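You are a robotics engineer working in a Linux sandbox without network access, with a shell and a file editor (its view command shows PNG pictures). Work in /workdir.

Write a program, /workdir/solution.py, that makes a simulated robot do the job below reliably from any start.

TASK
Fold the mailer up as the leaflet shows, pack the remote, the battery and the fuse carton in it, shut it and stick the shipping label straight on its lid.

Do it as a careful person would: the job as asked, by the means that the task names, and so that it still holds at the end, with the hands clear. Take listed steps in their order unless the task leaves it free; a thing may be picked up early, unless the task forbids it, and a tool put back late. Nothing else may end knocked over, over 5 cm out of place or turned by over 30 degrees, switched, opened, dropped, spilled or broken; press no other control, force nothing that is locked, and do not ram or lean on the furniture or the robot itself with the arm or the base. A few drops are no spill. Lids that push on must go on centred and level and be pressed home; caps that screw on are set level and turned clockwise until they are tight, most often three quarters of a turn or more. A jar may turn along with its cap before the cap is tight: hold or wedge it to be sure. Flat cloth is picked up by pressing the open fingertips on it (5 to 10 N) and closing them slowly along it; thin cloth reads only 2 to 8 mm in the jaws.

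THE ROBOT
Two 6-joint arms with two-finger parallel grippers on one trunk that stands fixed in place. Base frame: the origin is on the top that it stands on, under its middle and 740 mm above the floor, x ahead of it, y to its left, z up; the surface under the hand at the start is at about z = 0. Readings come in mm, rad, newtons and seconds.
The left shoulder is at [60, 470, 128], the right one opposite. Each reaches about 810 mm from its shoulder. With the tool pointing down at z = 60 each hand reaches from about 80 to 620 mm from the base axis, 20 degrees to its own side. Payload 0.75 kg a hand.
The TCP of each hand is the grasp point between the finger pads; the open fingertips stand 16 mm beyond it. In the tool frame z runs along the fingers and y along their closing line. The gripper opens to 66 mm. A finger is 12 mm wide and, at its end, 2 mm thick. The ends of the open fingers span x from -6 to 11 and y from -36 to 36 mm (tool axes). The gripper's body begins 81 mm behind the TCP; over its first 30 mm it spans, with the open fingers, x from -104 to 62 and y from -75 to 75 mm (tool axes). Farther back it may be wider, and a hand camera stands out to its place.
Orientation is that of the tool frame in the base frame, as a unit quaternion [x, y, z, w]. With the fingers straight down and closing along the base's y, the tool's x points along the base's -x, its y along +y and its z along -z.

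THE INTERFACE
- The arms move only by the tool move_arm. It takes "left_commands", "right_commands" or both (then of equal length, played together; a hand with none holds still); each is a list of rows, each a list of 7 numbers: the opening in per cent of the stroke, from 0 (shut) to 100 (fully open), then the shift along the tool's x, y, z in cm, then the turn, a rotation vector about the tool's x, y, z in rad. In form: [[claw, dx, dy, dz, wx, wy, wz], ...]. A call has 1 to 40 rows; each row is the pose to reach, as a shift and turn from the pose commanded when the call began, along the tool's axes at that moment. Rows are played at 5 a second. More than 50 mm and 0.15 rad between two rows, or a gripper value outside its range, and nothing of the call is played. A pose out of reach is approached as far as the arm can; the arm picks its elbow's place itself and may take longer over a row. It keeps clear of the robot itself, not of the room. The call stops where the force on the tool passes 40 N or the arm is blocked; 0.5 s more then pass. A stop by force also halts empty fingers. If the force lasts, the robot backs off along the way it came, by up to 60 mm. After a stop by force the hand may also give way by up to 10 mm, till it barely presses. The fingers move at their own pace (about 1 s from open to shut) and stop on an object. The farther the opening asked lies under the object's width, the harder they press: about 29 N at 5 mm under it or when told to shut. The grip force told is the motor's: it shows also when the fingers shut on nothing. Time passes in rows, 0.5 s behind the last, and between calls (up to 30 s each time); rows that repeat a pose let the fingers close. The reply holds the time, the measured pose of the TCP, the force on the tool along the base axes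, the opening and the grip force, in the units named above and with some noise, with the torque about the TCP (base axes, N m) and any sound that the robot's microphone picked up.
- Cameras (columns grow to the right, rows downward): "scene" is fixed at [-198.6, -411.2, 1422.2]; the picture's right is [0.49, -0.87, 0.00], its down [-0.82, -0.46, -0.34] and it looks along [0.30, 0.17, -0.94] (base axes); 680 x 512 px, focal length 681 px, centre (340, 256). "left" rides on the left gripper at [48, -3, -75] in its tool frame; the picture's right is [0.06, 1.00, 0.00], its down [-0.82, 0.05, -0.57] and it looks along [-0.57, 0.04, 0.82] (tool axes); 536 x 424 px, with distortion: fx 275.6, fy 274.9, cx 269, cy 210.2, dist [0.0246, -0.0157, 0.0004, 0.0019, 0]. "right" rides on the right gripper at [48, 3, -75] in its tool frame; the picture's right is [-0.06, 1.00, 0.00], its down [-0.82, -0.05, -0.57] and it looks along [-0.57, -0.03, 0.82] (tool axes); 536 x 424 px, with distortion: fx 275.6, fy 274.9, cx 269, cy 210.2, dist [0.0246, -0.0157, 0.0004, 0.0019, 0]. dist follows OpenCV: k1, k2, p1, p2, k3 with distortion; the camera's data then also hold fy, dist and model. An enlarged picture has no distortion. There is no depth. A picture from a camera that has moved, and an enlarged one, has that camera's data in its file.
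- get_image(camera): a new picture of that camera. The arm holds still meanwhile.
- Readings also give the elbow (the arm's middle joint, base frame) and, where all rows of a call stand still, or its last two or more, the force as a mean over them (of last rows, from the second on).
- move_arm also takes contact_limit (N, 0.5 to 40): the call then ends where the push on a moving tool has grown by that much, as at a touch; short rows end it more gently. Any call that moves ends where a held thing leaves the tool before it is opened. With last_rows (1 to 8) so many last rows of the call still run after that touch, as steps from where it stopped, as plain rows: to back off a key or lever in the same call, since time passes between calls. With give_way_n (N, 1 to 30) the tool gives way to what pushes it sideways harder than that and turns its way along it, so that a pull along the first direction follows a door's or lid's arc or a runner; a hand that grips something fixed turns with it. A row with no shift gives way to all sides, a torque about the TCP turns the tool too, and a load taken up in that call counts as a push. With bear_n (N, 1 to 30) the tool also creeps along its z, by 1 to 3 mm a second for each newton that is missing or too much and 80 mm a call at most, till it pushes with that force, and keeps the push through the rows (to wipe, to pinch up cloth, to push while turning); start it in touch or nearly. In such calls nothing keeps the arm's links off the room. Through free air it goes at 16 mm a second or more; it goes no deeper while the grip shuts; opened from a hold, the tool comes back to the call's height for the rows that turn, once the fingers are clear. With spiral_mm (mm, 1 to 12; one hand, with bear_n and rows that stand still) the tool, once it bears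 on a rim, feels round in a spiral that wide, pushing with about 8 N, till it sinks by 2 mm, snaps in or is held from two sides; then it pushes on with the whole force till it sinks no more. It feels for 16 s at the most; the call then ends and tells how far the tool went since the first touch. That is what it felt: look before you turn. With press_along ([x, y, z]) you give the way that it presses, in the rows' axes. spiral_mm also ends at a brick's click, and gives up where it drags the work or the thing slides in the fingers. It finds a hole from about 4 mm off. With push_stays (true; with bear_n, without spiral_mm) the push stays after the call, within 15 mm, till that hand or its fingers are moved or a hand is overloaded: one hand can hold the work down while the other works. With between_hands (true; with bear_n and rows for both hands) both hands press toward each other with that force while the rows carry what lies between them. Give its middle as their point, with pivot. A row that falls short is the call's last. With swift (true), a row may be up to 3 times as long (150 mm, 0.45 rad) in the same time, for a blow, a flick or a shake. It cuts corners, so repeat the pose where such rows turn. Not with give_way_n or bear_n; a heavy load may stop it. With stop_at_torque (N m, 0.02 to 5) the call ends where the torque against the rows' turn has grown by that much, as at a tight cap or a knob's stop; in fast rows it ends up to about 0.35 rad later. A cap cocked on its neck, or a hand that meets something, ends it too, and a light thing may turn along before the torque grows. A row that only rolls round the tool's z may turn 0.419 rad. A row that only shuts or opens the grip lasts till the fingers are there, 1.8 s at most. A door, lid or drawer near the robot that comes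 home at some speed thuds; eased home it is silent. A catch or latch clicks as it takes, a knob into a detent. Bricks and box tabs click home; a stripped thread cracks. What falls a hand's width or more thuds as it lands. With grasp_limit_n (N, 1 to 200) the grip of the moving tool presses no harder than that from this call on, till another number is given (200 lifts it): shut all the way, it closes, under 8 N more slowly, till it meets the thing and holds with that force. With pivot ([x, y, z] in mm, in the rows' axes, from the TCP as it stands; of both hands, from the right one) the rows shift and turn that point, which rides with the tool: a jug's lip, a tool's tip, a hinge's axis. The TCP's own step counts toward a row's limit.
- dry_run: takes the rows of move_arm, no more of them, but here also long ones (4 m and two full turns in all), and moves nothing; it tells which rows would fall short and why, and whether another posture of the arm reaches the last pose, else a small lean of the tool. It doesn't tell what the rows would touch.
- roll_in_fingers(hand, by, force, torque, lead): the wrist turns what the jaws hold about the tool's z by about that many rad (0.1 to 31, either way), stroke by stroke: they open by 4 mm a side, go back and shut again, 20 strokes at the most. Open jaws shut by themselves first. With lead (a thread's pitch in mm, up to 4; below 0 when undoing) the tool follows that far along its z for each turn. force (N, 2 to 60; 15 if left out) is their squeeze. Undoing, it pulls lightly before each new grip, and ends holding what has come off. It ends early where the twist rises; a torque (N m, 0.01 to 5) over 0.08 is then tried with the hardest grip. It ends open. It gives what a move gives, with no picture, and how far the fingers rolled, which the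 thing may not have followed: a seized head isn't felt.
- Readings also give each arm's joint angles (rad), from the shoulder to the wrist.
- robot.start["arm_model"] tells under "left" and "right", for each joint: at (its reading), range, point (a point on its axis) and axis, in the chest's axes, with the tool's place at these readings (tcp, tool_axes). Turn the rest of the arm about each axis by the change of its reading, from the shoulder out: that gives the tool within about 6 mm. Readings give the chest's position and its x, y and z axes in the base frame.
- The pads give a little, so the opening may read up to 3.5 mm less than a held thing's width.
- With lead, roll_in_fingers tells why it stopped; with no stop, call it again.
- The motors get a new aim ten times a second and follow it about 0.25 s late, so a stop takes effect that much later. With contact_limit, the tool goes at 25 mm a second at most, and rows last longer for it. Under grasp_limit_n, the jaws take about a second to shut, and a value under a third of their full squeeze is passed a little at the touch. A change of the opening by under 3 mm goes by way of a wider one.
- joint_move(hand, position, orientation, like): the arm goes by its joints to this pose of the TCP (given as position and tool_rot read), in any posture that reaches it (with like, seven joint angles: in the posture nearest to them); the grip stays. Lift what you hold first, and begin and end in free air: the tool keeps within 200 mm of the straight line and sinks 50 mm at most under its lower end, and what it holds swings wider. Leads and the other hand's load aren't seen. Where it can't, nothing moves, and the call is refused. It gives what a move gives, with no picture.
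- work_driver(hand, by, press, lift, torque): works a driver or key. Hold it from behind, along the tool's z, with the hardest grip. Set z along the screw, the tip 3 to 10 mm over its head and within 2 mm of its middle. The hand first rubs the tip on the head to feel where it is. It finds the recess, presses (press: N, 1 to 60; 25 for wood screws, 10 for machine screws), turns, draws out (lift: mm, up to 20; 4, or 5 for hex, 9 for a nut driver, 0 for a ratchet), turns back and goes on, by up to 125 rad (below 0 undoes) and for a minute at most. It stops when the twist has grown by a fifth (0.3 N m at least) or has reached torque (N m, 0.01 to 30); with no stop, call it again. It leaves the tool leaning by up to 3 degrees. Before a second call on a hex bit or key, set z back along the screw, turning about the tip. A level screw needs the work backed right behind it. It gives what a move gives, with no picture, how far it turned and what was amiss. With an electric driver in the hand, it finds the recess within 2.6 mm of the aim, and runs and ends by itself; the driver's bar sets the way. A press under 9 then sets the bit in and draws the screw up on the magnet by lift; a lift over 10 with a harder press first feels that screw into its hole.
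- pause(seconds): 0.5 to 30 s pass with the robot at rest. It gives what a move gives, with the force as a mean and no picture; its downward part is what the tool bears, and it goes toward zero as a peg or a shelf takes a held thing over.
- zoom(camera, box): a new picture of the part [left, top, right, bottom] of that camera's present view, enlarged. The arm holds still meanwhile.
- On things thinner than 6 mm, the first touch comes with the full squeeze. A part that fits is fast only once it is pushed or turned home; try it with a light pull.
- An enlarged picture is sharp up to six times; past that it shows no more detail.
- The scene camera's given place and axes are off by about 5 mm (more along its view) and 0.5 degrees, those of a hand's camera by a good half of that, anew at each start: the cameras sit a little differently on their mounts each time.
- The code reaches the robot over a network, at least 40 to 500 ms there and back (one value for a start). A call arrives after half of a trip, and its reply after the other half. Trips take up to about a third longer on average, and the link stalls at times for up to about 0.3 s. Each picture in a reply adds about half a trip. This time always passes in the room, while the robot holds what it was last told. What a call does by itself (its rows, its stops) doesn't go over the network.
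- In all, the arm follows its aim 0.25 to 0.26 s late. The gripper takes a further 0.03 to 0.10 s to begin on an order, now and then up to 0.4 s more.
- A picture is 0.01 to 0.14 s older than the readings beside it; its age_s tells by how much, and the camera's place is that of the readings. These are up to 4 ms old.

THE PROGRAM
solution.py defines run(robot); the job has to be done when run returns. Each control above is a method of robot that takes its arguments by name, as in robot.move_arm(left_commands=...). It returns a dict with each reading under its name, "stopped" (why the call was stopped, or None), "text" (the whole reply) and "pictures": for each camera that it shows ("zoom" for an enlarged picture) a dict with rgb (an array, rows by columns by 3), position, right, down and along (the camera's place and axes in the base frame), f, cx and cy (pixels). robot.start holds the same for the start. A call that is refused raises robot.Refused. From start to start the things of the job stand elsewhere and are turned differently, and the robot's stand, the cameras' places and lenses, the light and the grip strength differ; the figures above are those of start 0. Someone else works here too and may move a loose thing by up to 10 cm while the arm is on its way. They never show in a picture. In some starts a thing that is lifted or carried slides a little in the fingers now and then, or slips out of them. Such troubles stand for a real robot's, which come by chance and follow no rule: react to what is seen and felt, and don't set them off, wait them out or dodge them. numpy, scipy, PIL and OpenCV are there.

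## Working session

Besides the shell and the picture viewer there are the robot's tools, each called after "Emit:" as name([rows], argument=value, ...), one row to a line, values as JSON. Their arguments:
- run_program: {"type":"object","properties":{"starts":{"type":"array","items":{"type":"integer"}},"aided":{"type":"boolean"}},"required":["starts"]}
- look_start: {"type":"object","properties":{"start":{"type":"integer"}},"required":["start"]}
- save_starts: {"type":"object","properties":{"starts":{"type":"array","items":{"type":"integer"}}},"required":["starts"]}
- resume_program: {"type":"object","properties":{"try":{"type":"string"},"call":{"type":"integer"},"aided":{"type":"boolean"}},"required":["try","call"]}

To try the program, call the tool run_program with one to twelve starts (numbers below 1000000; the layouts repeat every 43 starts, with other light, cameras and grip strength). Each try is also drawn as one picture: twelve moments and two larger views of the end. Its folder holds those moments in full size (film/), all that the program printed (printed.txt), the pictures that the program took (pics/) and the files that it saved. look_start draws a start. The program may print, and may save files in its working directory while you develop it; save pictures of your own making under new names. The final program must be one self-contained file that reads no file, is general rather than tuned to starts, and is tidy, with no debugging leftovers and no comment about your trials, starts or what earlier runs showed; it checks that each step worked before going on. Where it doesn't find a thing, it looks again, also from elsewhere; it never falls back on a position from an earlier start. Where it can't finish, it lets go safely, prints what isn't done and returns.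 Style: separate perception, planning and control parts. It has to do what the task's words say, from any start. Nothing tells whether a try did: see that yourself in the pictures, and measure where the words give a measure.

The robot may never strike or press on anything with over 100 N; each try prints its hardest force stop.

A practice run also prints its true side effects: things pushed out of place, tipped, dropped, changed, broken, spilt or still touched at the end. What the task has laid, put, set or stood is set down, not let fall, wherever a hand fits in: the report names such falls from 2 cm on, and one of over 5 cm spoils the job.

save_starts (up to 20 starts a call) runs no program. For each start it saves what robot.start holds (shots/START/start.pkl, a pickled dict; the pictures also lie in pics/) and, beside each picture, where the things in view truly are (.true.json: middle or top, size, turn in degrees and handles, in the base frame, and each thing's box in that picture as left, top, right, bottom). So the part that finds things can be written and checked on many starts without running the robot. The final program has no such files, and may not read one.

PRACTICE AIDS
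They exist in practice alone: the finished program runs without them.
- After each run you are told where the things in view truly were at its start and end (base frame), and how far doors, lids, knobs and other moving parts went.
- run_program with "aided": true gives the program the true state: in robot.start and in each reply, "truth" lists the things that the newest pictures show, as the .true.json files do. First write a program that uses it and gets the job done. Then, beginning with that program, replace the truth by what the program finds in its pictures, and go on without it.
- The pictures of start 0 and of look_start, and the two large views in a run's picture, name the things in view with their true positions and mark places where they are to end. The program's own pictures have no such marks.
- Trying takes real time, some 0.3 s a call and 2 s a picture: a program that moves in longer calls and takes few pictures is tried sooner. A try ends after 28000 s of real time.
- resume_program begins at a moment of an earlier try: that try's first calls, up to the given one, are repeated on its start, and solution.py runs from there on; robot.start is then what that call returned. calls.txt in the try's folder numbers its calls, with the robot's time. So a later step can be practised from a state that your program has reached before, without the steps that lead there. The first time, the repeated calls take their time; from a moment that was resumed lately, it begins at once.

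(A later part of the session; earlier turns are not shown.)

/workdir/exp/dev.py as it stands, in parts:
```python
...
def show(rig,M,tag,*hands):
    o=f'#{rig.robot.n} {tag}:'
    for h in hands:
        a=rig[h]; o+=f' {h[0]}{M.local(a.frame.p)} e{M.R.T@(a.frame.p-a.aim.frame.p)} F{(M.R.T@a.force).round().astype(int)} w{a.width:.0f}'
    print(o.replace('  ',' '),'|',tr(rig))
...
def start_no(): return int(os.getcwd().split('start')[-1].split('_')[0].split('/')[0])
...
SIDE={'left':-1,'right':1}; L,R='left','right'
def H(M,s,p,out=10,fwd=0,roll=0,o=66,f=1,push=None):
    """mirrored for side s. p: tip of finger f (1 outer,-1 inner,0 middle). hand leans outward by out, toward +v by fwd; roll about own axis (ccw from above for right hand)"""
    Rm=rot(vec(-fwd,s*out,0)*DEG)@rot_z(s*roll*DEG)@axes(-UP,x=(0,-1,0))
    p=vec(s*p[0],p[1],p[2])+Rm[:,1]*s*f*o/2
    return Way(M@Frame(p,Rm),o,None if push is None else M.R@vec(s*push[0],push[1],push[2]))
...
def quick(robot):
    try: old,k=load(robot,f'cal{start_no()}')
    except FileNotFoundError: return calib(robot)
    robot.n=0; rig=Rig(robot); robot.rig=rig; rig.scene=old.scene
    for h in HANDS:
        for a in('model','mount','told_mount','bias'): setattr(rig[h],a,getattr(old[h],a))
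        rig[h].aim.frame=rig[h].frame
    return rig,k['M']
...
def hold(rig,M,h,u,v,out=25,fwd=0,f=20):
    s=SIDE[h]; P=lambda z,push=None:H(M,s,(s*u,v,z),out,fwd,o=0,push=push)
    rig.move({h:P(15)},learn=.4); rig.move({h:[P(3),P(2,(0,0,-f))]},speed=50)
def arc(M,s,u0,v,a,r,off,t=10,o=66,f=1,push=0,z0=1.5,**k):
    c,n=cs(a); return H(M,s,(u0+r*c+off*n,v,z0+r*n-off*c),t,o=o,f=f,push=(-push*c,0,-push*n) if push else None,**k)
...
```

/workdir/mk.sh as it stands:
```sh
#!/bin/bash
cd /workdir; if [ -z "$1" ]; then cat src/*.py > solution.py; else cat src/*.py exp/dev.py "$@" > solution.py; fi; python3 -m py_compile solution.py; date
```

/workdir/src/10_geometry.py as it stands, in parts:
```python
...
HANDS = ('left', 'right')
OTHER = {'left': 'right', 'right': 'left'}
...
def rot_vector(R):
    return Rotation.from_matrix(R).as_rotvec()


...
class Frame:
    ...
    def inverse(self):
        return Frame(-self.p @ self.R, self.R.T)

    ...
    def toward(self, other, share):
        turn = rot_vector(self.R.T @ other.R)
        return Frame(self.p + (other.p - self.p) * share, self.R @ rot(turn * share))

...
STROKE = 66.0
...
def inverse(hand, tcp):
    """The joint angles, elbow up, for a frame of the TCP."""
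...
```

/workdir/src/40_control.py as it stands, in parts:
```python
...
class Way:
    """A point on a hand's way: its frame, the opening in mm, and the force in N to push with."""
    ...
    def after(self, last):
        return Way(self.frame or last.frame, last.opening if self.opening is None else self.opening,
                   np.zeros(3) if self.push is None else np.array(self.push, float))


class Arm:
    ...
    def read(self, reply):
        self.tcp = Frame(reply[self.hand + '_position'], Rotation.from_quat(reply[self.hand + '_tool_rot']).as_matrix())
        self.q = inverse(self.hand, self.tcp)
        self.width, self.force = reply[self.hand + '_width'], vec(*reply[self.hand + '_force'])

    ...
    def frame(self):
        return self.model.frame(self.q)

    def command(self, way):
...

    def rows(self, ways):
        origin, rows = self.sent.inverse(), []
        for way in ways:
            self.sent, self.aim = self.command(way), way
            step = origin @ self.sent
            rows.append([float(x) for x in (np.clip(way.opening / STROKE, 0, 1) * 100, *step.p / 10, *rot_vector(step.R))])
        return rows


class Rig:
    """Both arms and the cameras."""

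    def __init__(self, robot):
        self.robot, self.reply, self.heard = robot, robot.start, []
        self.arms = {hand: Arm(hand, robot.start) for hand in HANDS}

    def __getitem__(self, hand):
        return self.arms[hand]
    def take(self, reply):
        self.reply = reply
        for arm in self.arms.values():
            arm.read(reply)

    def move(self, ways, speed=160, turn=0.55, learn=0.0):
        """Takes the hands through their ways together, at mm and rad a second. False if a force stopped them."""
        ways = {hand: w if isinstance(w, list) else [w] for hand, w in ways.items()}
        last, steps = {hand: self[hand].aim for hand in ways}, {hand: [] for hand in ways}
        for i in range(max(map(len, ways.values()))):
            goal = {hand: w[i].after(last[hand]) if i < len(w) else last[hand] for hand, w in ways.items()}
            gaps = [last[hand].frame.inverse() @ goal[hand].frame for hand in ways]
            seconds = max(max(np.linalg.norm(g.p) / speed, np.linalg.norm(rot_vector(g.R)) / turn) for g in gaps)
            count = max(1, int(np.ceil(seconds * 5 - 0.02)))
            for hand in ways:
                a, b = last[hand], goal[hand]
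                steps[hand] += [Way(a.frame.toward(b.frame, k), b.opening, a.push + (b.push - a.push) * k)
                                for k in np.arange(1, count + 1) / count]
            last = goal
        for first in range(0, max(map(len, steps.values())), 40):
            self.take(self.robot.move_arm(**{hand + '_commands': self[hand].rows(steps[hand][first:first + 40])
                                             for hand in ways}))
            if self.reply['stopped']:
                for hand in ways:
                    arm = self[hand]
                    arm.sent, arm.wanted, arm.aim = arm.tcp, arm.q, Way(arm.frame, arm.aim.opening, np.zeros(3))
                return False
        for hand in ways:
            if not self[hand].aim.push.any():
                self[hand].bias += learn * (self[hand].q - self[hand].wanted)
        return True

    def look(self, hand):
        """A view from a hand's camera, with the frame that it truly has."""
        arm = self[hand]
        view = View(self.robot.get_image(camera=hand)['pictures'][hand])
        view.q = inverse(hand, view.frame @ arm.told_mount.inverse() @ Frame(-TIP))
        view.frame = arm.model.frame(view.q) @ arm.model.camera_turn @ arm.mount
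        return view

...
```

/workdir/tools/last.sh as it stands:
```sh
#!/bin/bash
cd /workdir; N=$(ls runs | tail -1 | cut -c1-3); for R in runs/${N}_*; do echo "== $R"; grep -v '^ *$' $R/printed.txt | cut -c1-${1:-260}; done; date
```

Emit:
run_program(starts=[22,65,108], aided=true)

```text
start 22: the program ran to its end; ended at 193 s after 28 calls; force stops 0; side effects: return mailer front is still touched; picture: runs/012_start22/film.png
truly, at the start (base frame, mm): mailer middle [288.0, 51.0, 2.0], turned -89.0 degrees; remote middle [536.0, 276.0, 8.0], turned 75.0 degrees; mailer inside top [292.0, 51.0, 3.0], turned -89.0 degrees; battery middle [314.0, 396.0, 8.0], turned -126.0 degrees; fuse carton middle [160.0, 280.0, 8.0], turned -49.0 degrees; shipping label middle [275.0, -359.0, 75.0], turned -71.0 degrees; mailer right back ear middle [384.0, -69.0, 2.0], turned to 0.0 degrees (shut 90.0, open 0.0); mailer right outer wall middle [291.0, -83.0, 2.0], turned to -0.0 degrees (shut 90.0, open 0.0); mailer right wall top middle [292.0, -122.0, 2.0], turned to 0.0 degrees (shut 90.0, open 0.0); mailer back wall middle [383.0, 53.0, 2.0], turned to -0.0 degrees (shut 90.0, open 0.0); mailer right inner wall middle [293.0, -160.0, 2.0], turned to 0.0 degrees (shut 90.0, open 0.0); mailer right lid wing middle [478.0, -59.0, 2.0], turned to 0.0 degrees (shut 90.0, open 0.0); mailer right front ear middle [198.0, -72.0, 2.0], turned to -0.0 degrees (shut 90.0, open 0.0); mailer lid middle [476.0, 55.0, 2.0], turned to -0.0 degrees (shut 90.0, open 0.0); mailer front wall middle [194.0, 49.0, 2.0], turned to 0.0 degrees (shut 90.0, open 0.0); mailer left inner wall middle [284.0, 262.0, 2.0], turned to 0.0 degrees (shut 90.0, open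 0.0)
truly, at the end (base frame, mm): mailer middle [288.0, 51.0, 2.0], turned -89.0 degrees; remote middle [536.0, 276.0, 8.0], turned 75.0 degrees; mailer inside top [292.0, 52.0, 3.0], turned -89.0 degrees; battery middle [314.0, 396.0, 8.0], turned -126.0 degrees; fuse carton middle [160.0, 280.0, 8.0], turned -49.0 degrees; shipping label middle [275.0, -359.0, 75.0], turned -71.0 degrees; mailer front wall middle [194.0, 50.0, 2.0], turned to 0.0 degrees (shut 90.0, open 0.0); mailer right front ear middle [198.0, -72.0, 2.0], turned to 0.0 degrees (shut 90.0, open 0.0); mailer left front ear middle [193.0, 171.0, 2.0], turned to 0.0 degrees (shut 90.0, open 0.0); mailer right outer wall middle [291.0, -82.0, 2.0], turned to -0.0 degrees (shut 90.0, open 0.0); mailer left outer wall middle [286.0, 185.0, 2.0], turned to 0.0 degrees (shut 90.0, open 0.0); mailer right wall top middle [292.0, -121.0, 2.0], turned to -0.0 degrees (shut 90.0, open 0.0); mailer left wall top middle [285.0, 224.0, 2.0], turned to -0.0 degrees (shut 90.0, open 0.0); mailer right inner wall middle [293.0, -160.0, 2.0], turned to 0.0 degrees (shut 90.0, open 0.0); mailer left inner wall middle [284.0, 263.0, 2.0], turned to -0.0 degrees (shut 90.0, open 0.0); mailer right back ear middle [384.0, -68.0, 2.0], turned to -0.0 degrees (shut 90.0, open 0.0)
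truly, parts that move: mailer right back ear turns from 90 (shut) to 0 (open) degrees: 0 at the start, 0 to 0 on the way, -0 at the end; mailer right outer wall turns from 90 (shut) to 0 (open) degrees: -0 at the start, -0 to -0 on the way, -0 at the end; mailer right wall top turns from 90 (shut) to 0 (open) degrees: 0 at the start, 0 to 0 on the way, -0 at the end; mailer back wall turns from 90 (shut) to 0 (open) degrees: -0 at the start, -0 to -0 on the way, -0 at the end; mailer right inner wall turns from 90 (shut) to 0 (open) degrees: 0 at the start, 0 to 0 on the way, 0 at the end; mailer right lid wing turns from 90 (shut) to 0 (open) degrees: 0 at the start, 0 to 0 on the way, 0 at the end; mailer right front ear turns from 90 (shut) to 0 (open) degrees: -0 at the start, -0 to 1.2 on the way, 0 at the end; mailer lid turns from 90 (shut) to 0 (open) degrees: -0 at the start, -0 to -0 on the way, -0 at the end
.9 -3.7] F[1 0 1] w66 | M[288, 51, 2] -89 t0
#20 back: r[106.7 -87.9 18.2] e[ 4.2 2.1 -8. ] F[-3 1 0] w66 | M[288, 51, 2] -89 t0
#21 free 10: r[108.5 -87.9 16.7] e[ 6.  2.1 -9.4] F[-2 0 0] w66 | M[288, 51, 2] -89 t0
#22 free 30: r[108.8 -87.8 17.1] e[ 6.3 2.2 -9. ] F[-1 0 0] w66 | M[288, 51, 2] -89 t0
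#23 open: r[138.5 -88.8  6.1] e[ 2.6 1.2 -5.7] F[-4 2 1] w0 | M[288, 51, 2] -89 t0
#24 back: r[ 87.7 -87.2 41.6] e[ 2.9 2.8 -0.7] F[ 7 -1 -1] w0 | M[288, 51, 2] -89 t0
#27 back after 20: r[ 85.1 -88.6 41. ] e[ 0.4 1.4 -1.4] F[ 7 -2 -1] w0 | M[288, 51, 2] -89 t0
SAVED e8_22 at call 28
real 567 s

start 65: the program crashed; ended at 20 s after 12 calls; force stops 0; side effects: return mailer back is still touched; picture: runs/012_start65/film.png
truly, at the start (base frame, mm): mailer middle [288.0, 51.0, 2.0], turned -89.0 degrees; remote middle [536.0, 276.0, 8.0], turned 75.0 degrees; mailer inside top [292.0, 51.0, 3.0], turned -89.0 degrees; battery middle [314.0, 396.0, 8.0], turned -126.0 degrees; fuse carton middle [160.0, 280.0, 8.0], turned -49.0 degrees; shipping label middle [275.0, -359.0, 75.0], turned -71.0 degrees; mailer right back ear middle [384.0, -69.0, 2.0], turned to 0.0 degrees (shut 90.0, open 0.0); mailer right outer wall middle [291.0, -83.0, 2.0], turned to -0.0 degrees (shut 90.0, open 0.0); mailer back wall middle [383.0, 53.0, 2.0], turned to -0.0 degrees (shut 90.0, open 0.0); mailer right wall top middle [292.0, -122.0, 2.0], turned to 0.0 degrees (shut 90.0, open 0.0); mailer right lid wing middle [478.0, -59.0, 2.0], turned to 0.0 degrees (shut 90.0, open 0.0); mailer right inner wall middle [293.0, -160.0, 2.0], turned to 0.0 degrees (shut 90.0, open 0.0); mailer lid middle [476.0, 55.0, 2.0], turned to -0.0 degrees (shut 90.0, open 0.0); mailer right front ear middle [198.0, -72.0, 2.0], turned to -0.0 degrees (shut 90.0, open 0.0); mailer front wall middle [194.0, 49.0, 2.0], turned to 0.0 degrees (shut 90.0, open 0.0); mailer left back ear middle [379.0, 174.0, 2.0], turned to 0.0 degrees (shut 90.0, open 0.0)
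truly, at the end (base frame, mm): mailer middle [288.0, 52.0, 2.0], turned -89.0 degrees; remote middle [536.0, 276.0, 8.0], turned 75.0 degrees; mailer inside top [292.0, 52.0, 3.0], turned -89.0 degrees; battery middle [314.0, 396.0, 8.0], turned -126.0 degrees; fuse carton middle [160.0, 280.0, 8.0], turned -49.0 degrees; shipping label middle [275.0, -359.0, 75.0], turned -71.0 degrees; mailer right back ear middle [384.0, -68.0, 2.0], turned to 0.7 degrees (shut 90.0, open 0.0); mailer back wall middle [383.0, 53.0, 2.0], turned to 0.0 degrees (shut 90.0, open 0.0); mailer left back ear middle [379.0, 175.0, 2.0], turned to 0.1 degrees (shut 90.0, open 0.0); mailer right lid wing middle [478.0, -58.0, 2.0], turned to 0.0 degrees (shut 90.0, open 0.0); mailer left lid wing middle [474.0, 169.0, 2.0], turned to 0.0 degrees (shut 90.0, open 0.0); mailer lid middle [476.0, 55.0, 2.0], turned to 0.1 degrees (shut 90.0, open 0.0); mailer right outer wall middle [291.0, -82.0, 2.0], turned to 0.0 degrees (shut 90.0, open 0.0); mailer left outer wall middle [286.0, 185.0, 2.0], turned to 0.0 degrees (shut 90.0, open 0.0); mailer right wall top middle [292.0, -121.0, 2.0], turned to -0.0 degrees (shut 90.0, open 0.0); mailer left wall top middle [285.0, 224.0, 2.0], turned to -0.0 degrees (shut 90.0, open 0.0)
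truly, parts that move: mailer right back ear turns from 90 (shut) to 0 (open) degrees: 0 at the start, 0 to 0.7 on the way, 0.7 at the end; mailer right outer wall turns from 90 (shut) to 0 (open) degrees: -0 at the start, -0 to -0 on the way, 0 at the end; mailer back wall turns from 90 (shut) to 0 (open) degrees: -0 at the start, -0 to -0 on the way, 0 at the end; mailer right wall top turns from 90 (shut) to 0 (open) degrees: 0 at the start, 0 to 0 on the way, -0 at the end; mailer right lid wing turns from 90 (shut) to 0 (open) degrees: 0 at the start, 0 to 0 on the way, 0 at the end; mailer right inner wall turns from 90 (shut) to 0 (open) degrees: 0 at the start, 0 to 0 on the way, -0 at the end; mailer lid turns from 90 (shut) to 0 (open) degrees: -0 at the start, -0 to 0.1 on the way, 0.1 at the end; mailer right front ear turns from 90 (shut) to 0 (open) degrees: -0 at the start, -0 to -0 on the way, -0 at the end
                                                                                                                                                                                                                                                                                                                                                                                                                                                                                                                                                                                                                                                                                                                                                                                                                                                                                                                                                                                                                                                                                                                                                                                                                                                                                                                       
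Traceback (most recent call last):
  File "solution.py", line 553, in run
    try: main(spy)
         ~~~~^^^^^
  File "solution.py", line 635, in main
    if top==45: rig.move({L:H(M,-1,(50,90,20),25,o=0)}); hold(rig,M,L,-50,10,fwd=-20)
                ~~~~~~~~^^^^^^^^^^^^^^^^^^^^^^^^^^^^^^^
  File "solution.py", line 481, in move
    self.take(self.robot.move_arm(**{hand + '_commands': self[hand].rows(steps[hand][first:first + 40])
              ~~~~~~~~~~~~~~~~~~~^^^^^^^^^^^^^^^^^^^^^^^^^^^^^^^^^^^^^^^^^^^^^^^^^^^^^^^^^^^^^^^^^^^^^^
  File "solution.py", line 520, in f
    r=getattr(s._r,n)(**k); s.n+=1; s.truth=r.get('truth',s.truth)
Refused: row 1 steps farther than a row can; nothing moved

start 108: the program ran to its end; ended at 29 s after 25 calls; force stops 0; side effects: return mailer is still touched; picture: runs/012_start108/film.png
truly, at the start (base frame, mm): mailer middle [288.0, 51.0, 2.0], turned -89.0 degrees; remote middle [536.0, 276.0, 8.0], turned 75.0 degrees; mailer inside top [292.0, 51.0, 3.0], turned -89.0 degrees; battery middle [314.0, 396.0, 8.0], turned -126.0 degrees; fuse carton middle [160.0, 280.0, 8.0], turned -49.0 degrees; mailer right back ear middle [384.0, -69.0, 2.0], turned to 0.0 degrees (shut 90.0, open 0.0); mailer right outer wall middle [291.0, -83.0, 2.0], turned to -0.0 degrees (shut 90.0, open 0.0); mailer right wall top middle [292.0, -122.0, 2.0], turned to 0.0 degrees (shut 90.0, open 0.0); mailer back wall middle [383.0, 53.0, 2.0], turned to -0.0 degrees (shut 90.0, open 0.0); mailer right inner wall middle [293.0, -160.0, 2.0], turned to 0.0 degrees (shut 90.0, open 0.0); mailer right lid wing middle [478.0, -59.0, 2.0], turned to 0.0 degrees (shut 90.0, open 0.0); mailer right front ear middle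 [198.0, -72.0, 2.0], turned to -0.0 degrees (shut 90.0, open 0.0); mailer lid middle [476.0, 55.0, 2.0], turned to -0.0 degrees (shut 90.0, open 0.0); mailer front wall middle [194.0, 49.0, 2.0], turned to 0.0 degrees (shut 90.0, open 0.0); mailer left inner wall middle [284.0, 262.0, 2.0], turned to 0.0 degrees (shut 90.0, open 0.0); mailer left wall top middle [285.0, 224.0, 2.0], turned to 0.0 degrees (shut 90.0, open 0.0)
truly, at the end (base frame, mm): mailer middle [288.0, 51.0, 2.0], turned -89.0 degrees; remote middle [536.0, 276.0, 8.0], turned 75.0 degrees; mailer inside top [292.0, 51.0, 3.0], turned -89.0 degrees; battery middle [314.0, 396.0, 8.0], turned -126.0 degrees; fuse carton middle [160.0, 280.0, 8.0], turned -49.0 degrees; shipping label middle [275.0, -359.0, 75.0], turned -71.0 degrees; mailer left outer wall middle [286.0, 185.0, 2.0], turned to 0.0 degrees (shut 90.0, open 0.0); mailer left wall top middle [285.0, 224.0, 2.0], turned to -0.0 degrees (shut 90.0, open 0.0); mailer left back ear middle [379.0, 174.0, 2.0], turned to 0.0 degrees (shut 90.0, open 0.0); mailer left front ear middle [193.0, 170.0, 2.0], turned to 0.0 degrees (shut 90.0, open 0.0); mailer back wall middle [383.0, 53.0, 2.0], turned to 0.0 degrees (shut 90.0, open 0.0); mailer front wall middle [194.0, 49.0, 2.0], turned to 0.0 degrees (shut 90.0, open 0.0); mailer left inner wall middle [284.0, 262.0, 2.0], turned to -0.0 degrees (shut 90.0, open 0.0); mailer right outer wall middle [291.0, -83.0, 2.0], turned to 0.1 degrees (shut 90.0, open 0.0); mailer right wall top middle [292.0, -122.0, 2.0], turned to -0.0 degrees (shut 90.0, open 0.0); mailer right back ear middle [384.0, -69.0, 2.0], turned to -0.0 degrees (shut 90.0, open 0.0)
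truly, parts that move: mailer right back ear turns from 90 (shut) to 0 (open) degrees: 0 at the start, 0 to 0 on the way, -0 at the end; mailer right outer wall turns from 90 (shut) to 0 (open) degrees: -0 at the start, -0 to 0.1 on the way, 0.1 at the end; mailer right wall top turns from 90 (shut) to 0 (open) degrees: 0 at the start, 0 to 0 on the way, -0 at the end; mailer back wall turns from 90 (shut) to 0 (open) degrees: -0 at the start, -0 to -0 on the way, 0 at the end; mailer right inner wall turns from 90 (shut) to 0 (open) degrees: 0 at the start, 0 to 0 on the way, -0 at the end; mailer right lid wing turns from 90 (shut) to 0 (open) degrees: 0 at the start, 0 to 0 on the way, 0 at the end; mailer right front ear turns from 90 (shut) to 0 (open) degrees: -0 at the start, -0 to -0 on the way, -0 at the end; mailer lid turns from 90 (shut) to 0 (open) degrees: -0 at the start, -0 to -0 on the way, -0 at the end
4 0.7] F[-3 1 2] w66 | M[289, 51, 2] -89 t0
#18 (58, 40, 60): r[88.3 1.2 41.2] e[0.3 1.2 1.2] F[-1 1 4] w60 | M[289, 51, 2] -89 t0
#19 (70, 30, 40): r[91.  0.9 30.4] e[1. 0.9 0.4] F[-1 2 2] w40 | M[289, 51, 2] -89 t0
#20 (80, 25, 22): r[91.6 1.7 25.2] e[0.6 1.7 0.2] F[-1 1 3] w22 | M[289, 51, 2] -89 t0
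#21 (90, 25, 0): r[96.6 0.2 20.8] e[ 1.6 0.2 -4.2] F[-7 3 -1] w0 | M[288, 51, 2] -89 t0
#22 (90, 25, 0): r[96.7 0.2 20.9] e[ 1.7 0.2 -4.1] F[-6 3 -2] w0 | M[288, 51, 2] -89 t0
#24 free: r[ 96.7  1.5 135.5] e[ 1.7 1.5 -4.5] F[ 0 0 -4] w49 | M[288, 51, 2] -89 t0
SAVED e8_108 at call 25
real 94 s
```

```bash
cd /workdir; tools/last.sh 220
```

```text
== runs/012_start108
#6 lift: r[192.  -4.  48.4] e[-4.3 -4. -1.3] F[ 1 -1 -3] w66 | M[289, 51, 2] -89 t0
#7 off: r[223.2 -1.2 21. ] e[-1.2 -1.2 0.6] F[-2 1 2] w66 | M[289, 51, 2] -89 t0
    q [ 50.  14. 120.  27.  31.  26.] [ 43.   6. 126.  29.  35.  23.]
#8 under: r[197.1 -0.1 41.9] e[-0.3 -0.1 -0.4] F[ 0 1 -4] w66 | M[289, 51, 2] -89 t0
#9 (210, 65): r[209.8 -0.2 64.2] e[-0.2 -0.2 -0.8] F[-5 5 -2] w1 | M[289, 51, 2] -89 t0
#10 (180, 98): r[180.8 -0.7 97.5] e[ 0.8 -0.7 -0.5] F[ 4 -3 -2] w0 | M[289, 51, 2] -89 t0
#11 (140, 118): r[140.3 -0.4 117.8] e[ 0.3 -0.4 -0.2] F[ 4 -4 -2] w0 | M[289, 51, 2] -89 t0
#12 (100, 122): r[100.7 -0.1 121.4] e[ 0.7 -0.1 -0.6] F[ 5 -4 -2] w0 | M[289, 51, 2] -89 t0
#13 (70, 110): r[ 71.1 -0.4 110.3] e[ 1.1 -0.4 0.3] F[ 7 -3 -2] w0 | M[289, 51, 2] -89 t0
#14 (53, 78): r[53. -0.1 79.5] e[-0. -0.1 1.5] F[ 6 -3 0] w0 | M[289, 51, 2] -89 t0
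#16 (50, 74, 66): r[83.  1. 74.9] e[-0.  1.  0.9] F[ 8 -4 -2] w66 | M[289, 51, 2] -89 t0
#17 (52, 58, 66): r[85.  0.4 58.7] e[-0.  0.4 0.7] F[-3 1 2] w66 | M[289, 51, 2] -89 t0
#18 (58, 40, 60): r[88.3 1.2 41.2] e[0.3 1.2 1.2] F[-1 1 4] w60 | M[289, 51, 2] -89 t0
#19 (70, 30, 40): r[91.  0.9 30.4] e[1. 0.9 0.4] F[-1 2 2] w40 | M[289, 51, 2] -89 t0
#20 (80, 25, 22): r[91.6 1.7 25.2] e[0.6 1.7 0.2] F[-1 1 3] w22 | M[289, 51, 2] -89 t0
#21 (90, 25, 0): r[96.6 0.2 20.8] e[ 1.6 0.2 -4.2] F[-7 3 -1] w0 | M[288, 51, 2] -89 t0
#22 (90, 25, 0): r[96.7 0.2 20.9] e[ 1.7 0.2 -4.1] F[-6 3 -2] w0 | M[288, 51, 2] -89 t0
#24 free: r[ 96.7  1.5 135.5] e[ 1.7 1.5 -4.5] F[ 0 0 -4] w49 | M[288, 51, 2] -89 t0
SAVED e8_108 at call 25
real 94 s
== runs/012_start22
#6 lift: r[ 99.4 -91.3 39.6] e[-1.5 -1.3 -4.2] F[ 7 -2 0] w66 | M[288, 51, 2] -89 t0 rfe=1
#7 off: r[129.1 -87.1 17.5] e[-0.3 2.9 -2.8] F[-5 3 -2] w66 | M[288, 51, 2] -89 t0 rfe=1
#8 90: r[ 67.3 -89.3 51.6] e[ 1.4 0.7 -2.3] F[ 7 -2 0] w66 | M[288, 51, 2] -89 t0
#9 held 0: r[ 68. -89.1 52.3] e[ 2.1 0.9 -1.6] F[ 6 -3 -1] w66 | M[288, 51, 2] -89 t0
#10 back: r[105.4 -89.4 17.1] e[ 2.9 0.6 -9. ] F[-5 1 -1] w66 | M[288, 51, 2] -89 t0
#12 held 10: r[ 65. -87.7 53.6] e[-0.9 2.3 -0.2] F[ 2 -1 0] w66 | M[288, 51, 2] -89 t0
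#13 back: r[104.9 -86.3 19.3] e[ 2.4 3.7 -6.8] F[-3 1 1] w66 | M[288, 51, 2] -89 t0
#15 held 30: r[ 64.5 -89.5 52.9] e[-1.4 0.5 -0.9] F[1 0 0] w66 | M[288, 51, 2] -89 t0
#16 back: r[105.8 -89.7 18. ] e[ 3.3 0.3 -8.1] F[-4 1 0] w66 | M[288, 51, 2] -89 t0
#19 held 60: r[ 64.8 -88.1 50.2] e[-1.1 1.9 -3.7] F[1 0 1] w66 | M[288, 51, 2] -89 t0
#20 back: r[106.7 -87.9 18.2] e[ 4.2 2.1 -8. ] F[-3 1 0] w66 | M[288, 51, 2] -89 t0
#21 free 10: r[108.5 -87.9 16.7] e[ 6.  2.1 -9.4] F[-2 0 0] w66 | M[288, 51, 2] -89 t0
#22 free 30: r[108.8 -87.8 17.1] e[ 6.3 2.2 -9. ] F[-1 0 0] w66 | M[288, 51, 2] -89 t0
#23 open: r[138.5 -88.8  6.1] e[ 2.6 1.2 -5.7] F[-4 2 1] w0 | M[288, 51, 2] -89 t0
#24 back: r[ 87.7 -87.2 41.6] e[ 2.9 2.8 -0.7] F[ 7 -1 -1] w0 | M[288, 51, 2] -89 t0
#27 back after 20: r[ 85.1 -88.6 41. ] e[ 0.4 1.4 -1.4] F[ 7 -2 -1] w0 | M[288, 51, 2] -89 t0
SAVED e8_22 at call 28
real 567 s
== runs/012_start65
#6 lift: r[96.2 82.9 39.4] e[-4.7 -7.1 -4.4] F[ 7 -6 -1] w66 | M[289, 51, 2] -89 t0
#7 off: r[131.  87.8 16.2] e[ 1.6 -2.2 -4.2] F[-6 6 -2] w66 | M[289, 52, 2] -89 t0
#8 90: r[66.7 89.2 53.4] e[ 0.8 -0.8 -0.5] F[ 7 -6 0] w66 | M[288, 52, 2] -89 t0
#9 150: r[32.2 90. 34.2] e[ 1.7 -0. -0.9] F[ 7 -5 0] w66 | M[288, 52, 2] -89 t0
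#10 free: r[101.7 90.4 58.5] e[-0.3 0.4 -1.5] F[ 8 -6 -1] w66 | M[288, 52, 2] -89 t0
#11 grip: r[ 96.1 102.6 35.9] e[ 1.1 1.6 -0.6] F[ 7 -7 -1] w0 | M[288, 52, 2] -89 t0
real 56 s
Traceback (most recent call last):
  File "solution.py", line 553, in run
    try: main(spy)
         ~~~~^^^^^
  File "solution.py", line 635, in main
    if top==45: rig.move({L:H(M,-1,(50,90,20),25,o=0)}); hold(rig,M,L,-50,10,fwd=-20)
                ~~~~~~~~^^^^^^^^^^^^^^^^^^^^^^^^^^^^^^^
  File "solution.py", line 481, in move
    self.take(self.robot.move_arm(**{hand + '_commands': self[hand].rows(steps[hand][first:first + 40])
              ~~~~~~~~~~~~~~~~~~~^^^^^^^^^^^^^^^^^^^^^^^^^^^^^^^^^^^^^^^^^^^^^^^^^^^^^^^^^^^^^^^^^^^^^^
  File "solution.py", line 520, in f
    r=getattr(s._r,n)(**k); s.n+=1; s.truth=r.get('truth',s.truth)
Refused: row 1 steps farther than a row can; nothing moved
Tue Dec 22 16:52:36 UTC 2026
```

```bash
cd /workdir; python3 - <<'E'
s=open('src/40_control.py').read()
a=s.index("    def rows(self, ways):"); b=s.index("class Rig:")
s=s[:a]+'''    def rest(self):
        """The command that leaves the joints where they are, with no pull against their friction."""
        self.lean = np.zeros(6)
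        return self.command(self.aim)

    def rows(self, commands):
        origin, self.sent = self.sent.inverse(), commands[-1][0]
        steps = [(origin @ frame, np.clip(opening / STROKE, 0, 1) * 100) for frame, opening in commands]
        return [[float(x) for x in (claw, *step.p / 10, *rot_vector(step.R))] for step, claw in steps]


def rows_between(pairs, shift, turn):
    gaps = [a.inverse() @ b for a, b in pairs]
    size = max(max(np.linalg.norm(g.p) / shift, np.linalg.norm(rot_vector(g.R)) / turn) for g in gaps)
    return max(1, int(np.ceil(size - 0.02)))


'''+s[b:]
a=s.index("        ways = {hand: w if isinstance"); b=s.index("    def look(self, hand):")
s=s[:a]+'''        ways = {hand: w if isinstance(w, list) else [w] for hand, w in ways.items()}
        commands = {hand: [(self[hand].sent, self[hand].aim.opening)] for hand in HANDS}
        for i in range(max(map(len, ways.values()), default=1)):
            last = {hand: self[hand].aim for hand in HANDS}
            goal = {hand: ways[hand][i].after(last[hand]) if i < len(ways.get(hand, ())) else last[hand] for hand in HANDS}
            count = rows_between([(last[hand].frame, goal[hand].frame) for hand in HANDS], speed / 5, turn / 5)
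            for k in np.arange(1, count + 1) / count:
                pairs = []
                for hand, arm in self.arms.items():
                    a, b = last[hand], goal[hand]
                    arm.aim = Way(a.frame.toward(b.frame, k), b.opening, a.push + (b.push - a.push) * k)
                    pairs.append((commands[hand][-1][0], arm.command(arm.aim) if hand in ways else arm.rest()))
                parts = rows_between(pairs, 48, 0.145)
                for hand, (a, b) in zip(HANDS, pairs):
                    commands[hand] += [(a.toward(b, (j + 1) / parts), goal[hand].opening) for j in range(parts)]
        for first in range(1, len(commands['left']), 40):
            self.take(self.robot.move_arm(**{hand + '_commands': self[hand].rows(commands[hand][first:first + 40])
                                             for hand in HANDS}))
            if self.reply['stopped']:
                for arm in self.arms.values():
                    arm.sent, arm.wanted, arm.aim = arm.tcp, arm.q, Way(arm.frame, arm.aim.opening, np.zeros(3))
                return False
        for hand in ways:
            if not self[hand].aim.push.any():
                self[hand].bias += learn * (self[hand].q - self[hand].wanted)
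        return True

'''+s[b:]
open('src/40_control.py','w').write(s)
E
cat >> exp/dev.py <<'E'
def ang(rig,n):
    for t in rig.robot.truth:
        if t['name']=='mailer '+n: return t['now']
E
cat > exp/e9.py <<'E'
def main(robot):
    rig,M=quick(robot); var=(start_no()-22)//43; F=(10,16,22)[var]
    for h,v,u0,r,step in ((R,-90,95,54,1),(R,90,95,54,0),(R,0,176.2,68,1),(L,-90,95,54,0),(L,90,95,54,0),(L,0,176.2,68,0)):
        s=SIDE[h]; sh=lambda t:show(rig,M,t,h); mv=lambda w,**k:rig.move({h:w},**k)
        rig.move({h:H(M,s,(u0+r+8,v,50)),OTHER[h]:H(M,-s,(40,v,50),25,o=0)}); hold(rig,M,OTHER[h],-s*40,v); rig.look(h)
        mv(H(M,s,(u0+r+8,v,10)),learn=.4)
        mv([H(M,s,(u0+r+6,v,0),push=(0,0,-4)),H(M,s,(u0+r,v,0),push=(0,0,-4)),H(M,s,(u0+r-1,v,0),push=(-F,0,-4))],speed=30); sh('edge')
        if step:
            for a in (1.5,5,10,20,35): mv(arc(M,s,u0,v,a,r-1,1.3,push=F),speed=30); sh(a)
        else:
            mv([arc(M,s,u0,v,a,r-1,1.3,push=F) for a in (1.5,5,10,20,35)],speed=30); sh('all')
        mv(H(M,s,(u0+r+8,v,60))); sh('off')
E
./mk.sh exp/e9.py
```

```text
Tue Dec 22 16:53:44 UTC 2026
```

Emit:
run_program(starts=[22,65,108], aided=true)

```text
start 22: the program ran to its end; ended at 65 s after 56 calls; force stops 0; side effects: return mailer is still touched; picture: runs/013_start22/film.png
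truly, at the start (base frame, mm): mailer middle [288.0, 51.0, 2.0], turned -89.0 degrees; remote middle [536.0, 276.0, 8.0], turned 75.0 degrees; mailer inside top [292.0, 51.0, 3.0], turned -89.0 degrees; battery middle [314.0, 396.0, 8.0], turned -126.0 degrees; fuse carton middle [160.0, 280.0, 8.0], turned -49.0 degrees; shipping label middle [275.0, -359.0, 75.0], turned -71.0 degrees; mailer right back ear middle [384.0, -69.0, 2.0], turned to 0.0 degrees (shut 90.0, open 0.0); mailer right outer wall middle [291.0, -83.0, 2.0], turned to -0.0 degrees (shut 90.0, open 0.0); mailer right wall top middle [292.0, -122.0, 2.0], turned to 0.0 degrees (shut 90.0, open 0.0); mailer back wall middle [383.0, 53.0, 2.0], turned to -0.0 degrees (shut 90.0, open 0.0); mailer right inner wall middle [293.0, -160.0, 2.0], turned to 0.0 degrees (shut 90.0, open 0.0); mailer right lid wing middle [478.0, -59.0, 2.0], turned to 0.0 degrees (shut 90.0, open 0.0); mailer right front ear middle [198.0, -72.0, 2.0], turned to -0.0 degrees (shut 90.0, open 0.0); mailer lid middle [476.0, 55.0, 2.0], turned to -0.0 degrees (shut 90.0, open 0.0); mailer front wall middle [194.0, 49.0, 2.0], turned to 0.0 degrees (shut 90.0, open 0.0); mailer left inner wall middle [284.0, 262.0, 2.0], turned to 0.0 degrees (shut 90.0, open 0.0)
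truly, at the end (base frame, mm): mailer middle [282.0, 66.0, 2.0], turned -91.0 degrees; remote middle [536.0, 276.0, 8.0], turned 75.0 degrees; mailer inside top [286.0, 65.0, 3.0], turned -91.0 degrees; battery middle [314.0, 396.0, 8.0], turned -126.0 degrees; fuse carton middle [160.0, 280.0, 8.0], turned -49.0 degrees; shipping label middle [275.0, -359.0, 75.0], turned -71.0 degrees; mailer right outer wall middle [280.0, -68.0, 2.0], turned to 0.0 degrees (shut 90.0, open 0.0); mailer left inner wall middle [284.0, 277.0, 2.0], turned to 0.1 degrees (shut 90.0, open 0.0); mailer left wall top middle [284.0, 238.0, 2.0], turned to -0.1 degrees (shut 90.0, open 0.0); mailer right back ear middle [373.0, -57.0, 4.0], turned to 5.5 degrees (shut 90.0, open 0.0); mailer back wall middle [376.0, 64.0, 2.0], turned to 0.0 degrees (shut 90.0, open 0.0); mailer right wall top middle [280.0, -107.0, 2.0], turned to 0.0 degrees (shut 90.0, open 0.0); mailer left outer wall middle [283.0, 200.0, 2.0], turned to 0.0 degrees (shut 90.0, open 0.0); mailer right front ear middle [187.0, -55.0, 5.0], turned to 7.5 degrees (shut 90.0, open 0.0); mailer front wall middle [187.0, 67.0, 2.0], turned to 0.1 degrees (shut 90.0, open 0.0); mailer right inner wall middle [279.0, -146.0, 2.0], turned to -0.1 degrees (shut 90.0, open 0.0)
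truly, parts that move: mailer right back ear turns from 90 (shut) to 0 (open) degrees: 0 at the start, 0 to 23.7 on the way, 5.5 at the end; mailer right outer wall turns from 90 (shut) to 0 (open) degrees: -0 at the start, -0 to 2.5 on the way, 0 at the end; mailer right wall top turns from 90 (shut) to 0 (open) degrees: 0 at the start, -0.7 to 14.4 on the way, 0 at the end; mailer back wall turns from 90 (shut) to 0 (open) degrees: -0 at the start, -0.1 to -0 on the way, 0 at the end; mailer right inner wall turns from 90 (shut) to 0 (open) degrees: 0 at the start, -0.7 to 14.4 on the way, -0.1 at the end; mailer right lid wing turns from 90 (shut) to 0 (open) degrees: 0 at the start, 0 to 0.1 on the way, 0.1 at the end; mailer right front ear turns from 90 (shut) to 0 (open) degrees: -0 at the start, -0 to 27.6 on the way, 7.5 at the end; mailer lid turns from 90 (shut) to 0 (open) degrees: -0 at the start, -0 to -0 on the way, 0 at the end
] -89 t0 rbe=6 rfe=8
#46 edge: l[-109.5  86.   8.6] e[ 6. -4.  2.8] F[-8 -4 5] w66 | M[300, 66, 2] -87 t0 rbe=6
#47 all: l[-99.4 83.2 34.6] e[ 7.3 -6.8 -2. ] F[-1 -1 -5] w66 | M[300, 66, 2] -87 t0 rbe=6
#48 off: l[-124.1  89.2  63.1] e[ 0.4 -0.8 -2.6] F[ 5 5 -1] w66 | M[300, 66, 2] -87 t0 rbe=6
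#54 edge: l[-205.2  -0.4  8.6] e[ 5.5 -0.4 2.9] F[-5 -3 3] w66 | M[282, 66, 2] -91 t0 rbe=6 rfe=8
#55 all: l[-192.5  -3.3  46.3] e[ 6.9 -3.3 1.7] F[-1 -1 -5] w66 | M[282, 66, 2] -91 t0 rbe=6 rfe=8
#56 off: l[-217.  -0.2  67.9] e[ 2.7 -0.2 2.2] F[5 4 0] w66 | M[282, 66, 2] -91 t0 rbe=6 rfe=8
real 199 s

start 65: the program ran to its end; ended at 74 s after 56 calls; force stops 0; side effects: return mailer is still touched; picture: runs/013_start65/film.png
truly, at the start (base frame, mm): mailer middle [288.0, 51.0, 2.0], turned -89.0 degrees; remote middle [536.0, 276.0, 8.0], turned 75.0 degrees; mailer inside top [292.0, 51.0, 3.0], turned -89.0 degrees; battery middle [314.0, 396.0, 8.0], turned -126.0 degrees; fuse carton middle [160.0, 280.0, 8.0], turned -49.0 degrees; shipping label middle [275.0, -359.0, 75.0], turned -71.0 degrees; mailer right back ear middle [384.0, -69.0, 2.0], turned to 0.0 degrees (shut 90.0, open 0.0); mailer right outer wall middle [291.0, -83.0, 2.0], turned to -0.0 degrees (shut 90.0, open 0.0); mailer back wall middle [383.0, 53.0, 2.0], turned to -0.0 degrees (shut 90.0, open 0.0); mailer right wall top middle [292.0, -122.0, 2.0], turned to 0.0 degrees (shut 90.0, open 0.0); mailer right lid wing middle [478.0, -59.0, 2.0], turned to 0.0 degrees (shut 90.0, open 0.0); mailer right inner wall middle [293.0, -160.0, 2.0], turned to 0.0 degrees (shut 90.0, open 0.0); mailer lid middle [476.0, 55.0, 2.0], turned to -0.0 degrees (shut 90.0, open 0.0); mailer right front ear middle [198.0, -72.0, 2.0], turned to -0.0 degrees (shut 90.0, open 0.0); mailer front wall middle [194.0, 49.0, 2.0], turned to 0.0 degrees (shut 90.0, open 0.0); mailer left back ear middle [379.0, 174.0, 2.0], turned to 0.0 degrees (shut 90.0, open 0.0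)
truly, at the end (base frame, mm): mailer middle [278.0, 90.0, 2.0], turned -90.0 degrees; remote middle [536.0, 276.0, 8.0], turned 75.0 degrees; mailer inside top [282.0, 90.0, 3.0], turned -90.0 degrees; battery middle [314.0, 396.0, 8.0], turned -126.0 degrees; fuse carton middle [160.0, 280.0, 8.0], turned -49.0 degrees; shipping label middle [275.0, -359.0, 75.0], turned -71.0 degrees; mailer right outer wall middle [279.0, -44.0, 2.0], turned to 0.0 degrees (shut 90.0, open 0.0); mailer left wall top middle [277.0, 263.0, 2.0], turned to -0.2 degrees (shut 90.0, open 0.0); mailer left inner wall middle [276.0, 301.0, 2.0], turned to 0.2 degrees (shut 90.0, open 0.0); mailer right wall top middle [279.0, -83.0, 2.0], turned to -0.1 degrees (shut 90.0, open 0.0); mailer right back ear middle [372.0, -31.0, 3.0], turned to 3.4 degrees (shut 90.0, open 0.0); mailer left outer wall middle [277.0, 224.0, 2.0], turned to 0.0 degrees (shut 90.0, open 0.0); mailer right front ear middle [186.0, -32.0, 5.0], turned to 8.3 degrees (shut 90.0, open 0.0); mailer back wall middle [373.0, 90.0, 2.0], turned to 0.0 degrees (shut 90.0, open 0.0); mailer right inner wall middle [279.0, -121.0, 2.0], turned to 0.1 degrees (shut 90.0, open 0.0); mailer left back ear middle [370.0, 212.0, 2.0], turned to 0.0 degrees (shut 90.0, open 0.0)
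truly, parts that move: mailer right back ear turns from 90 (shut) to 0 (open) degrees: 0 at the start, 0 to 19.1 on the way, 3.4 at the end; mailer right outer wall turns from 90 (shut) to 0 (open) degrees: -0 at the start, -0 to 1 on the way, 0 at the end; mailer back wall turns from 90 (shut) to 0 (open) degrees: -0 at the start, -0.1 to -0 on the way, 0 at the end; mailer right wall top turns from 90 (shut) to 0 (open) degrees: 0 at the start, -0.1 to 3.1 on the way, -0.1 at the end; mailer right lid wing turns from 90 (shut) to 0 (open) degrees: 0 at the start, 0 to 0.1 on the way, 0.1 at the end; mailer right inner wall turns from 90 (shut) to 0 (open) degrees: 0 at the start, 0 to 3.1 on the way, 0.1 at the end; mailer lid turns from 90 (shut) to 0 (open) degrees: -0 at the start, -0 to 0.1 on the way, 0.1 at the end; mailer right front ear turns from 90 (shut) to 0 (open) degrees: -0 at the start, -0 to 28.7 on the way, 8.3 at the end
-89 t0 rbe=3 rfe=8
#46 edge: l[-97.6 80.2 10.2] e[17.9 -9.8 4.4] F[-3 -4 1] w66 | M[290, 91, 2] -87 t0 rbe=3
#47 all: l[-93.4 79.8 33.5] e[ 13.3 -10.2 -3.1] F[-2 -1 -4] w66 | M[290, 91, 2] -87 t0 rbe=3
#48 off: l[-122.6  89.6  64.1] e[ 1.9 -0.4 -1.6] F[ 6 6 -1] w66 | M[290, 91, 2] -87 t0 rbe=3
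#54 edge: l[-199.9  -0.8  8.8] e[10.8 -0.8 3.1] F[-5 -4 2] w66 | M[278, 90, 2] -90 t0 rbe=3 rfe=8
#55 all: l[-189.3  -3.  44.4] e[10.1 -3. -0.2] F[-1 -1 -4] w66 | M[278, 90, 2] -90 t0 rbe=3 rfe=8
#56 off: l[-217.5  3.6  65.3] e[ 2.2 3.6 -0.4] F[ 4 4 -1] w66 | M[278, 90, 2] -90 t0 rbe=3 rfe=8
real 219 s

start 108: the program ran to its end; ended at 61 s after 56 calls; force stops 0; side effects: return mailer is still touched; picture: runs/013_start108/film.png
truly, at the start (base frame, mm): mailer middle [288.0, 51.0, 2.0], turned -89.0 degrees; remote middle [536.0, 276.0, 8.0], turned 75.0 degrees; mailer inside top [292.0, 51.0, 3.0], turned -89.0 degrees; battery middle [314.0, 396.0, 8.0], turned -126.0 degrees; fuse carton middle [160.0, 280.0, 8.0], turned -49.0 degrees; mailer right back ear middle [384.0, -69.0, 2.0], turned to 0.0 degrees (shut 90.0, open 0.0); mailer right outer wall middle [291.0, -83.0, 2.0], turned to -0.0 degrees (shut 90.0, open 0.0); mailer right wall top middle [292.0, -122.0, 2.0], turned to 0.0 degrees (shut 90.0, open 0.0); mailer back wall middle [383.0, 53.0, 2.0], turned to -0.0 degrees (shut 90.0, open 0.0); mailer right inner wall middle [293.0, -160.0, 2.0], turned to 0.0 degrees (shut 90.0, open 0.0); mailer right lid wing middle [478.0, -59.0, 2.0], turned to 0.0 degrees (shut 90.0, open 0.0); mailer right front ear middle [198.0, -72.0, 2.0], turned to -0.0 degrees (shut 90.0, open 0.0); mailer lid middle [476.0, 55.0, 2.0], turned to -0.0 degrees (shut 90.0, open 0.0); mailer front wall middle [194.0, 49.0, 2.0], turned to 0.0 degrees (shut 90.0, open 0.0); mailer left inner wall middle [284.0, 262.0, 2.0], turned to 0.0 degrees (shut 90.0, open 0.0); mailer left wall top middle [285.0, 224.0, 2.0], turned to 0.0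 degrees (shut 90.0, open 0.0)
truly, at the end (base frame, mm): mailer middle [270.0, 102.0, 2.0], turned -92.0 degrees; remote middle [536.0, 276.0, 8.0], turned 75.0 degrees; mailer inside top [274.0, 102.0, 3.0], turned -92.0 degrees; battery middle [314.0, 396.0, 8.0], turned -126.0 degrees; fuse carton middle [159.0, 280.0, 8.0], turned -49.0 degrees; shipping label middle [275.0, -359.0, 75.0], turned -71.0 degrees; mailer right outer wall middle [266.0, -32.0, 2.0], turned to 0.0 degrees (shut 90.0, open 0.0); mailer right back ear middle [359.0, -23.0, 2.0], turned to 0.4 degrees (shut 90.0, open 0.0); mailer right wall top middle [264.0, -71.0, 2.0], turned to -0.0 degrees (shut 90.0, open 0.0); mailer left wall top middle [276.0, 275.0, 2.0], turned to -0.2 degrees (shut 90.0, open 0.0); mailer left outer wall middle [274.0, 236.0, 2.0], turned to 0.0 degrees (shut 90.0, open 0.0); mailer left inner wall middle [277.0, 313.0, 2.0], turned to 0.2 degrees (shut 90.0, open 0.0); mailer right inner wall middle [263.0, -109.0, 2.0], turned to 0.0 degrees (shut 90.0, open 0.0); mailer right front ear middle [173.0, -16.0, 4.0], turned to 4.9 degrees (shut 90.0, open 0.0); mailer back wall middle [365.0, 99.0, 2.0], turned to 0.0 degrees (shut 90.0, open 0.0); mailer left back ear middle [367.0, 220.0, 2.0], turned to 0.1 degrees (shut 90.0, open 0.0)
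truly, parts that move: mailer right back ear turns from 90 (shut) to 0 (open) degrees: 0 at the start, 0 to 2.4 on the way, 0.4 at the end; mailer right outer wall turns from 90 (shut) to 0 (open) degrees: -0 at the start, -0 to 0.1 on the way, 0 at the end; mailer right wall top turns from 90 (shut) to 0 (open) degrees: 0 at the start, -0.1 to 0 on the way, -0 at the end; mailer back wall turns from 90 (shut) to 0 (open) degrees: -0 at the start, -0.1 to 0.1 on the way, 0 at the end; mailer right inner wall turns from 90 (shut) to 0 (open) degrees: 0 at the start, 0 to 0 on the way, 0 at the end; mailer right lid wing turns from 90 (shut) to 0 (open) degrees: 0 at the start, 0 to 0.3 on the way, 0.3 at the end; mailer right front ear turns from 90 (shut) to 0 (open) degrees: -0 at the start, -0 to 14.8 on the way, 4.9 at the end; mailer lid turns from 90 (shut) to 0 (open) degrees: -0 at the start, -0 to 0.1 on the way, 0.1 at the end
.9] F[ 5 2 -1] w66 | M[267, 99, 2] -92 t0 rfe=5
#46 edge: l[-92.8 77.8 13. ] e[ 22.7 -12.2  7.3] F[-4 -4 1] w66 | M[281, 102, 2] -89 t0
#47 all: l[-90.1 75.8 32.1] e[ 16.5 -14.2 -4.4] F[-1 -1 -4] w66 | M[281, 102, 2] -89 t0
#48 off: l[-123.5  89.3  64. ] e[ 1. -0.7 -1.7] F[ 5 5 -1] w66 | M[281, 102, 2] -89 t0
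#54 edge: l[-194.2  -3.1  12.6] e[16.5 -3.1 6.9] F[-3 -3 1] w66 | M[270, 102, 2] -92 t0 rfe=5
#55 all: l[-187.8  -5.8  45.9] e[11.6 -5.8 1.3] F[-1 0 -4] w66 | M[270, 102, 2] -92 t0 rfe=5
#56 off: l[-218.   1.1  66. ] e[1.7 1.1 0.3] F[ 3 3 -1] w66 | M[270, 102, 2] -92 t0 rfe=5
real 187 s
```

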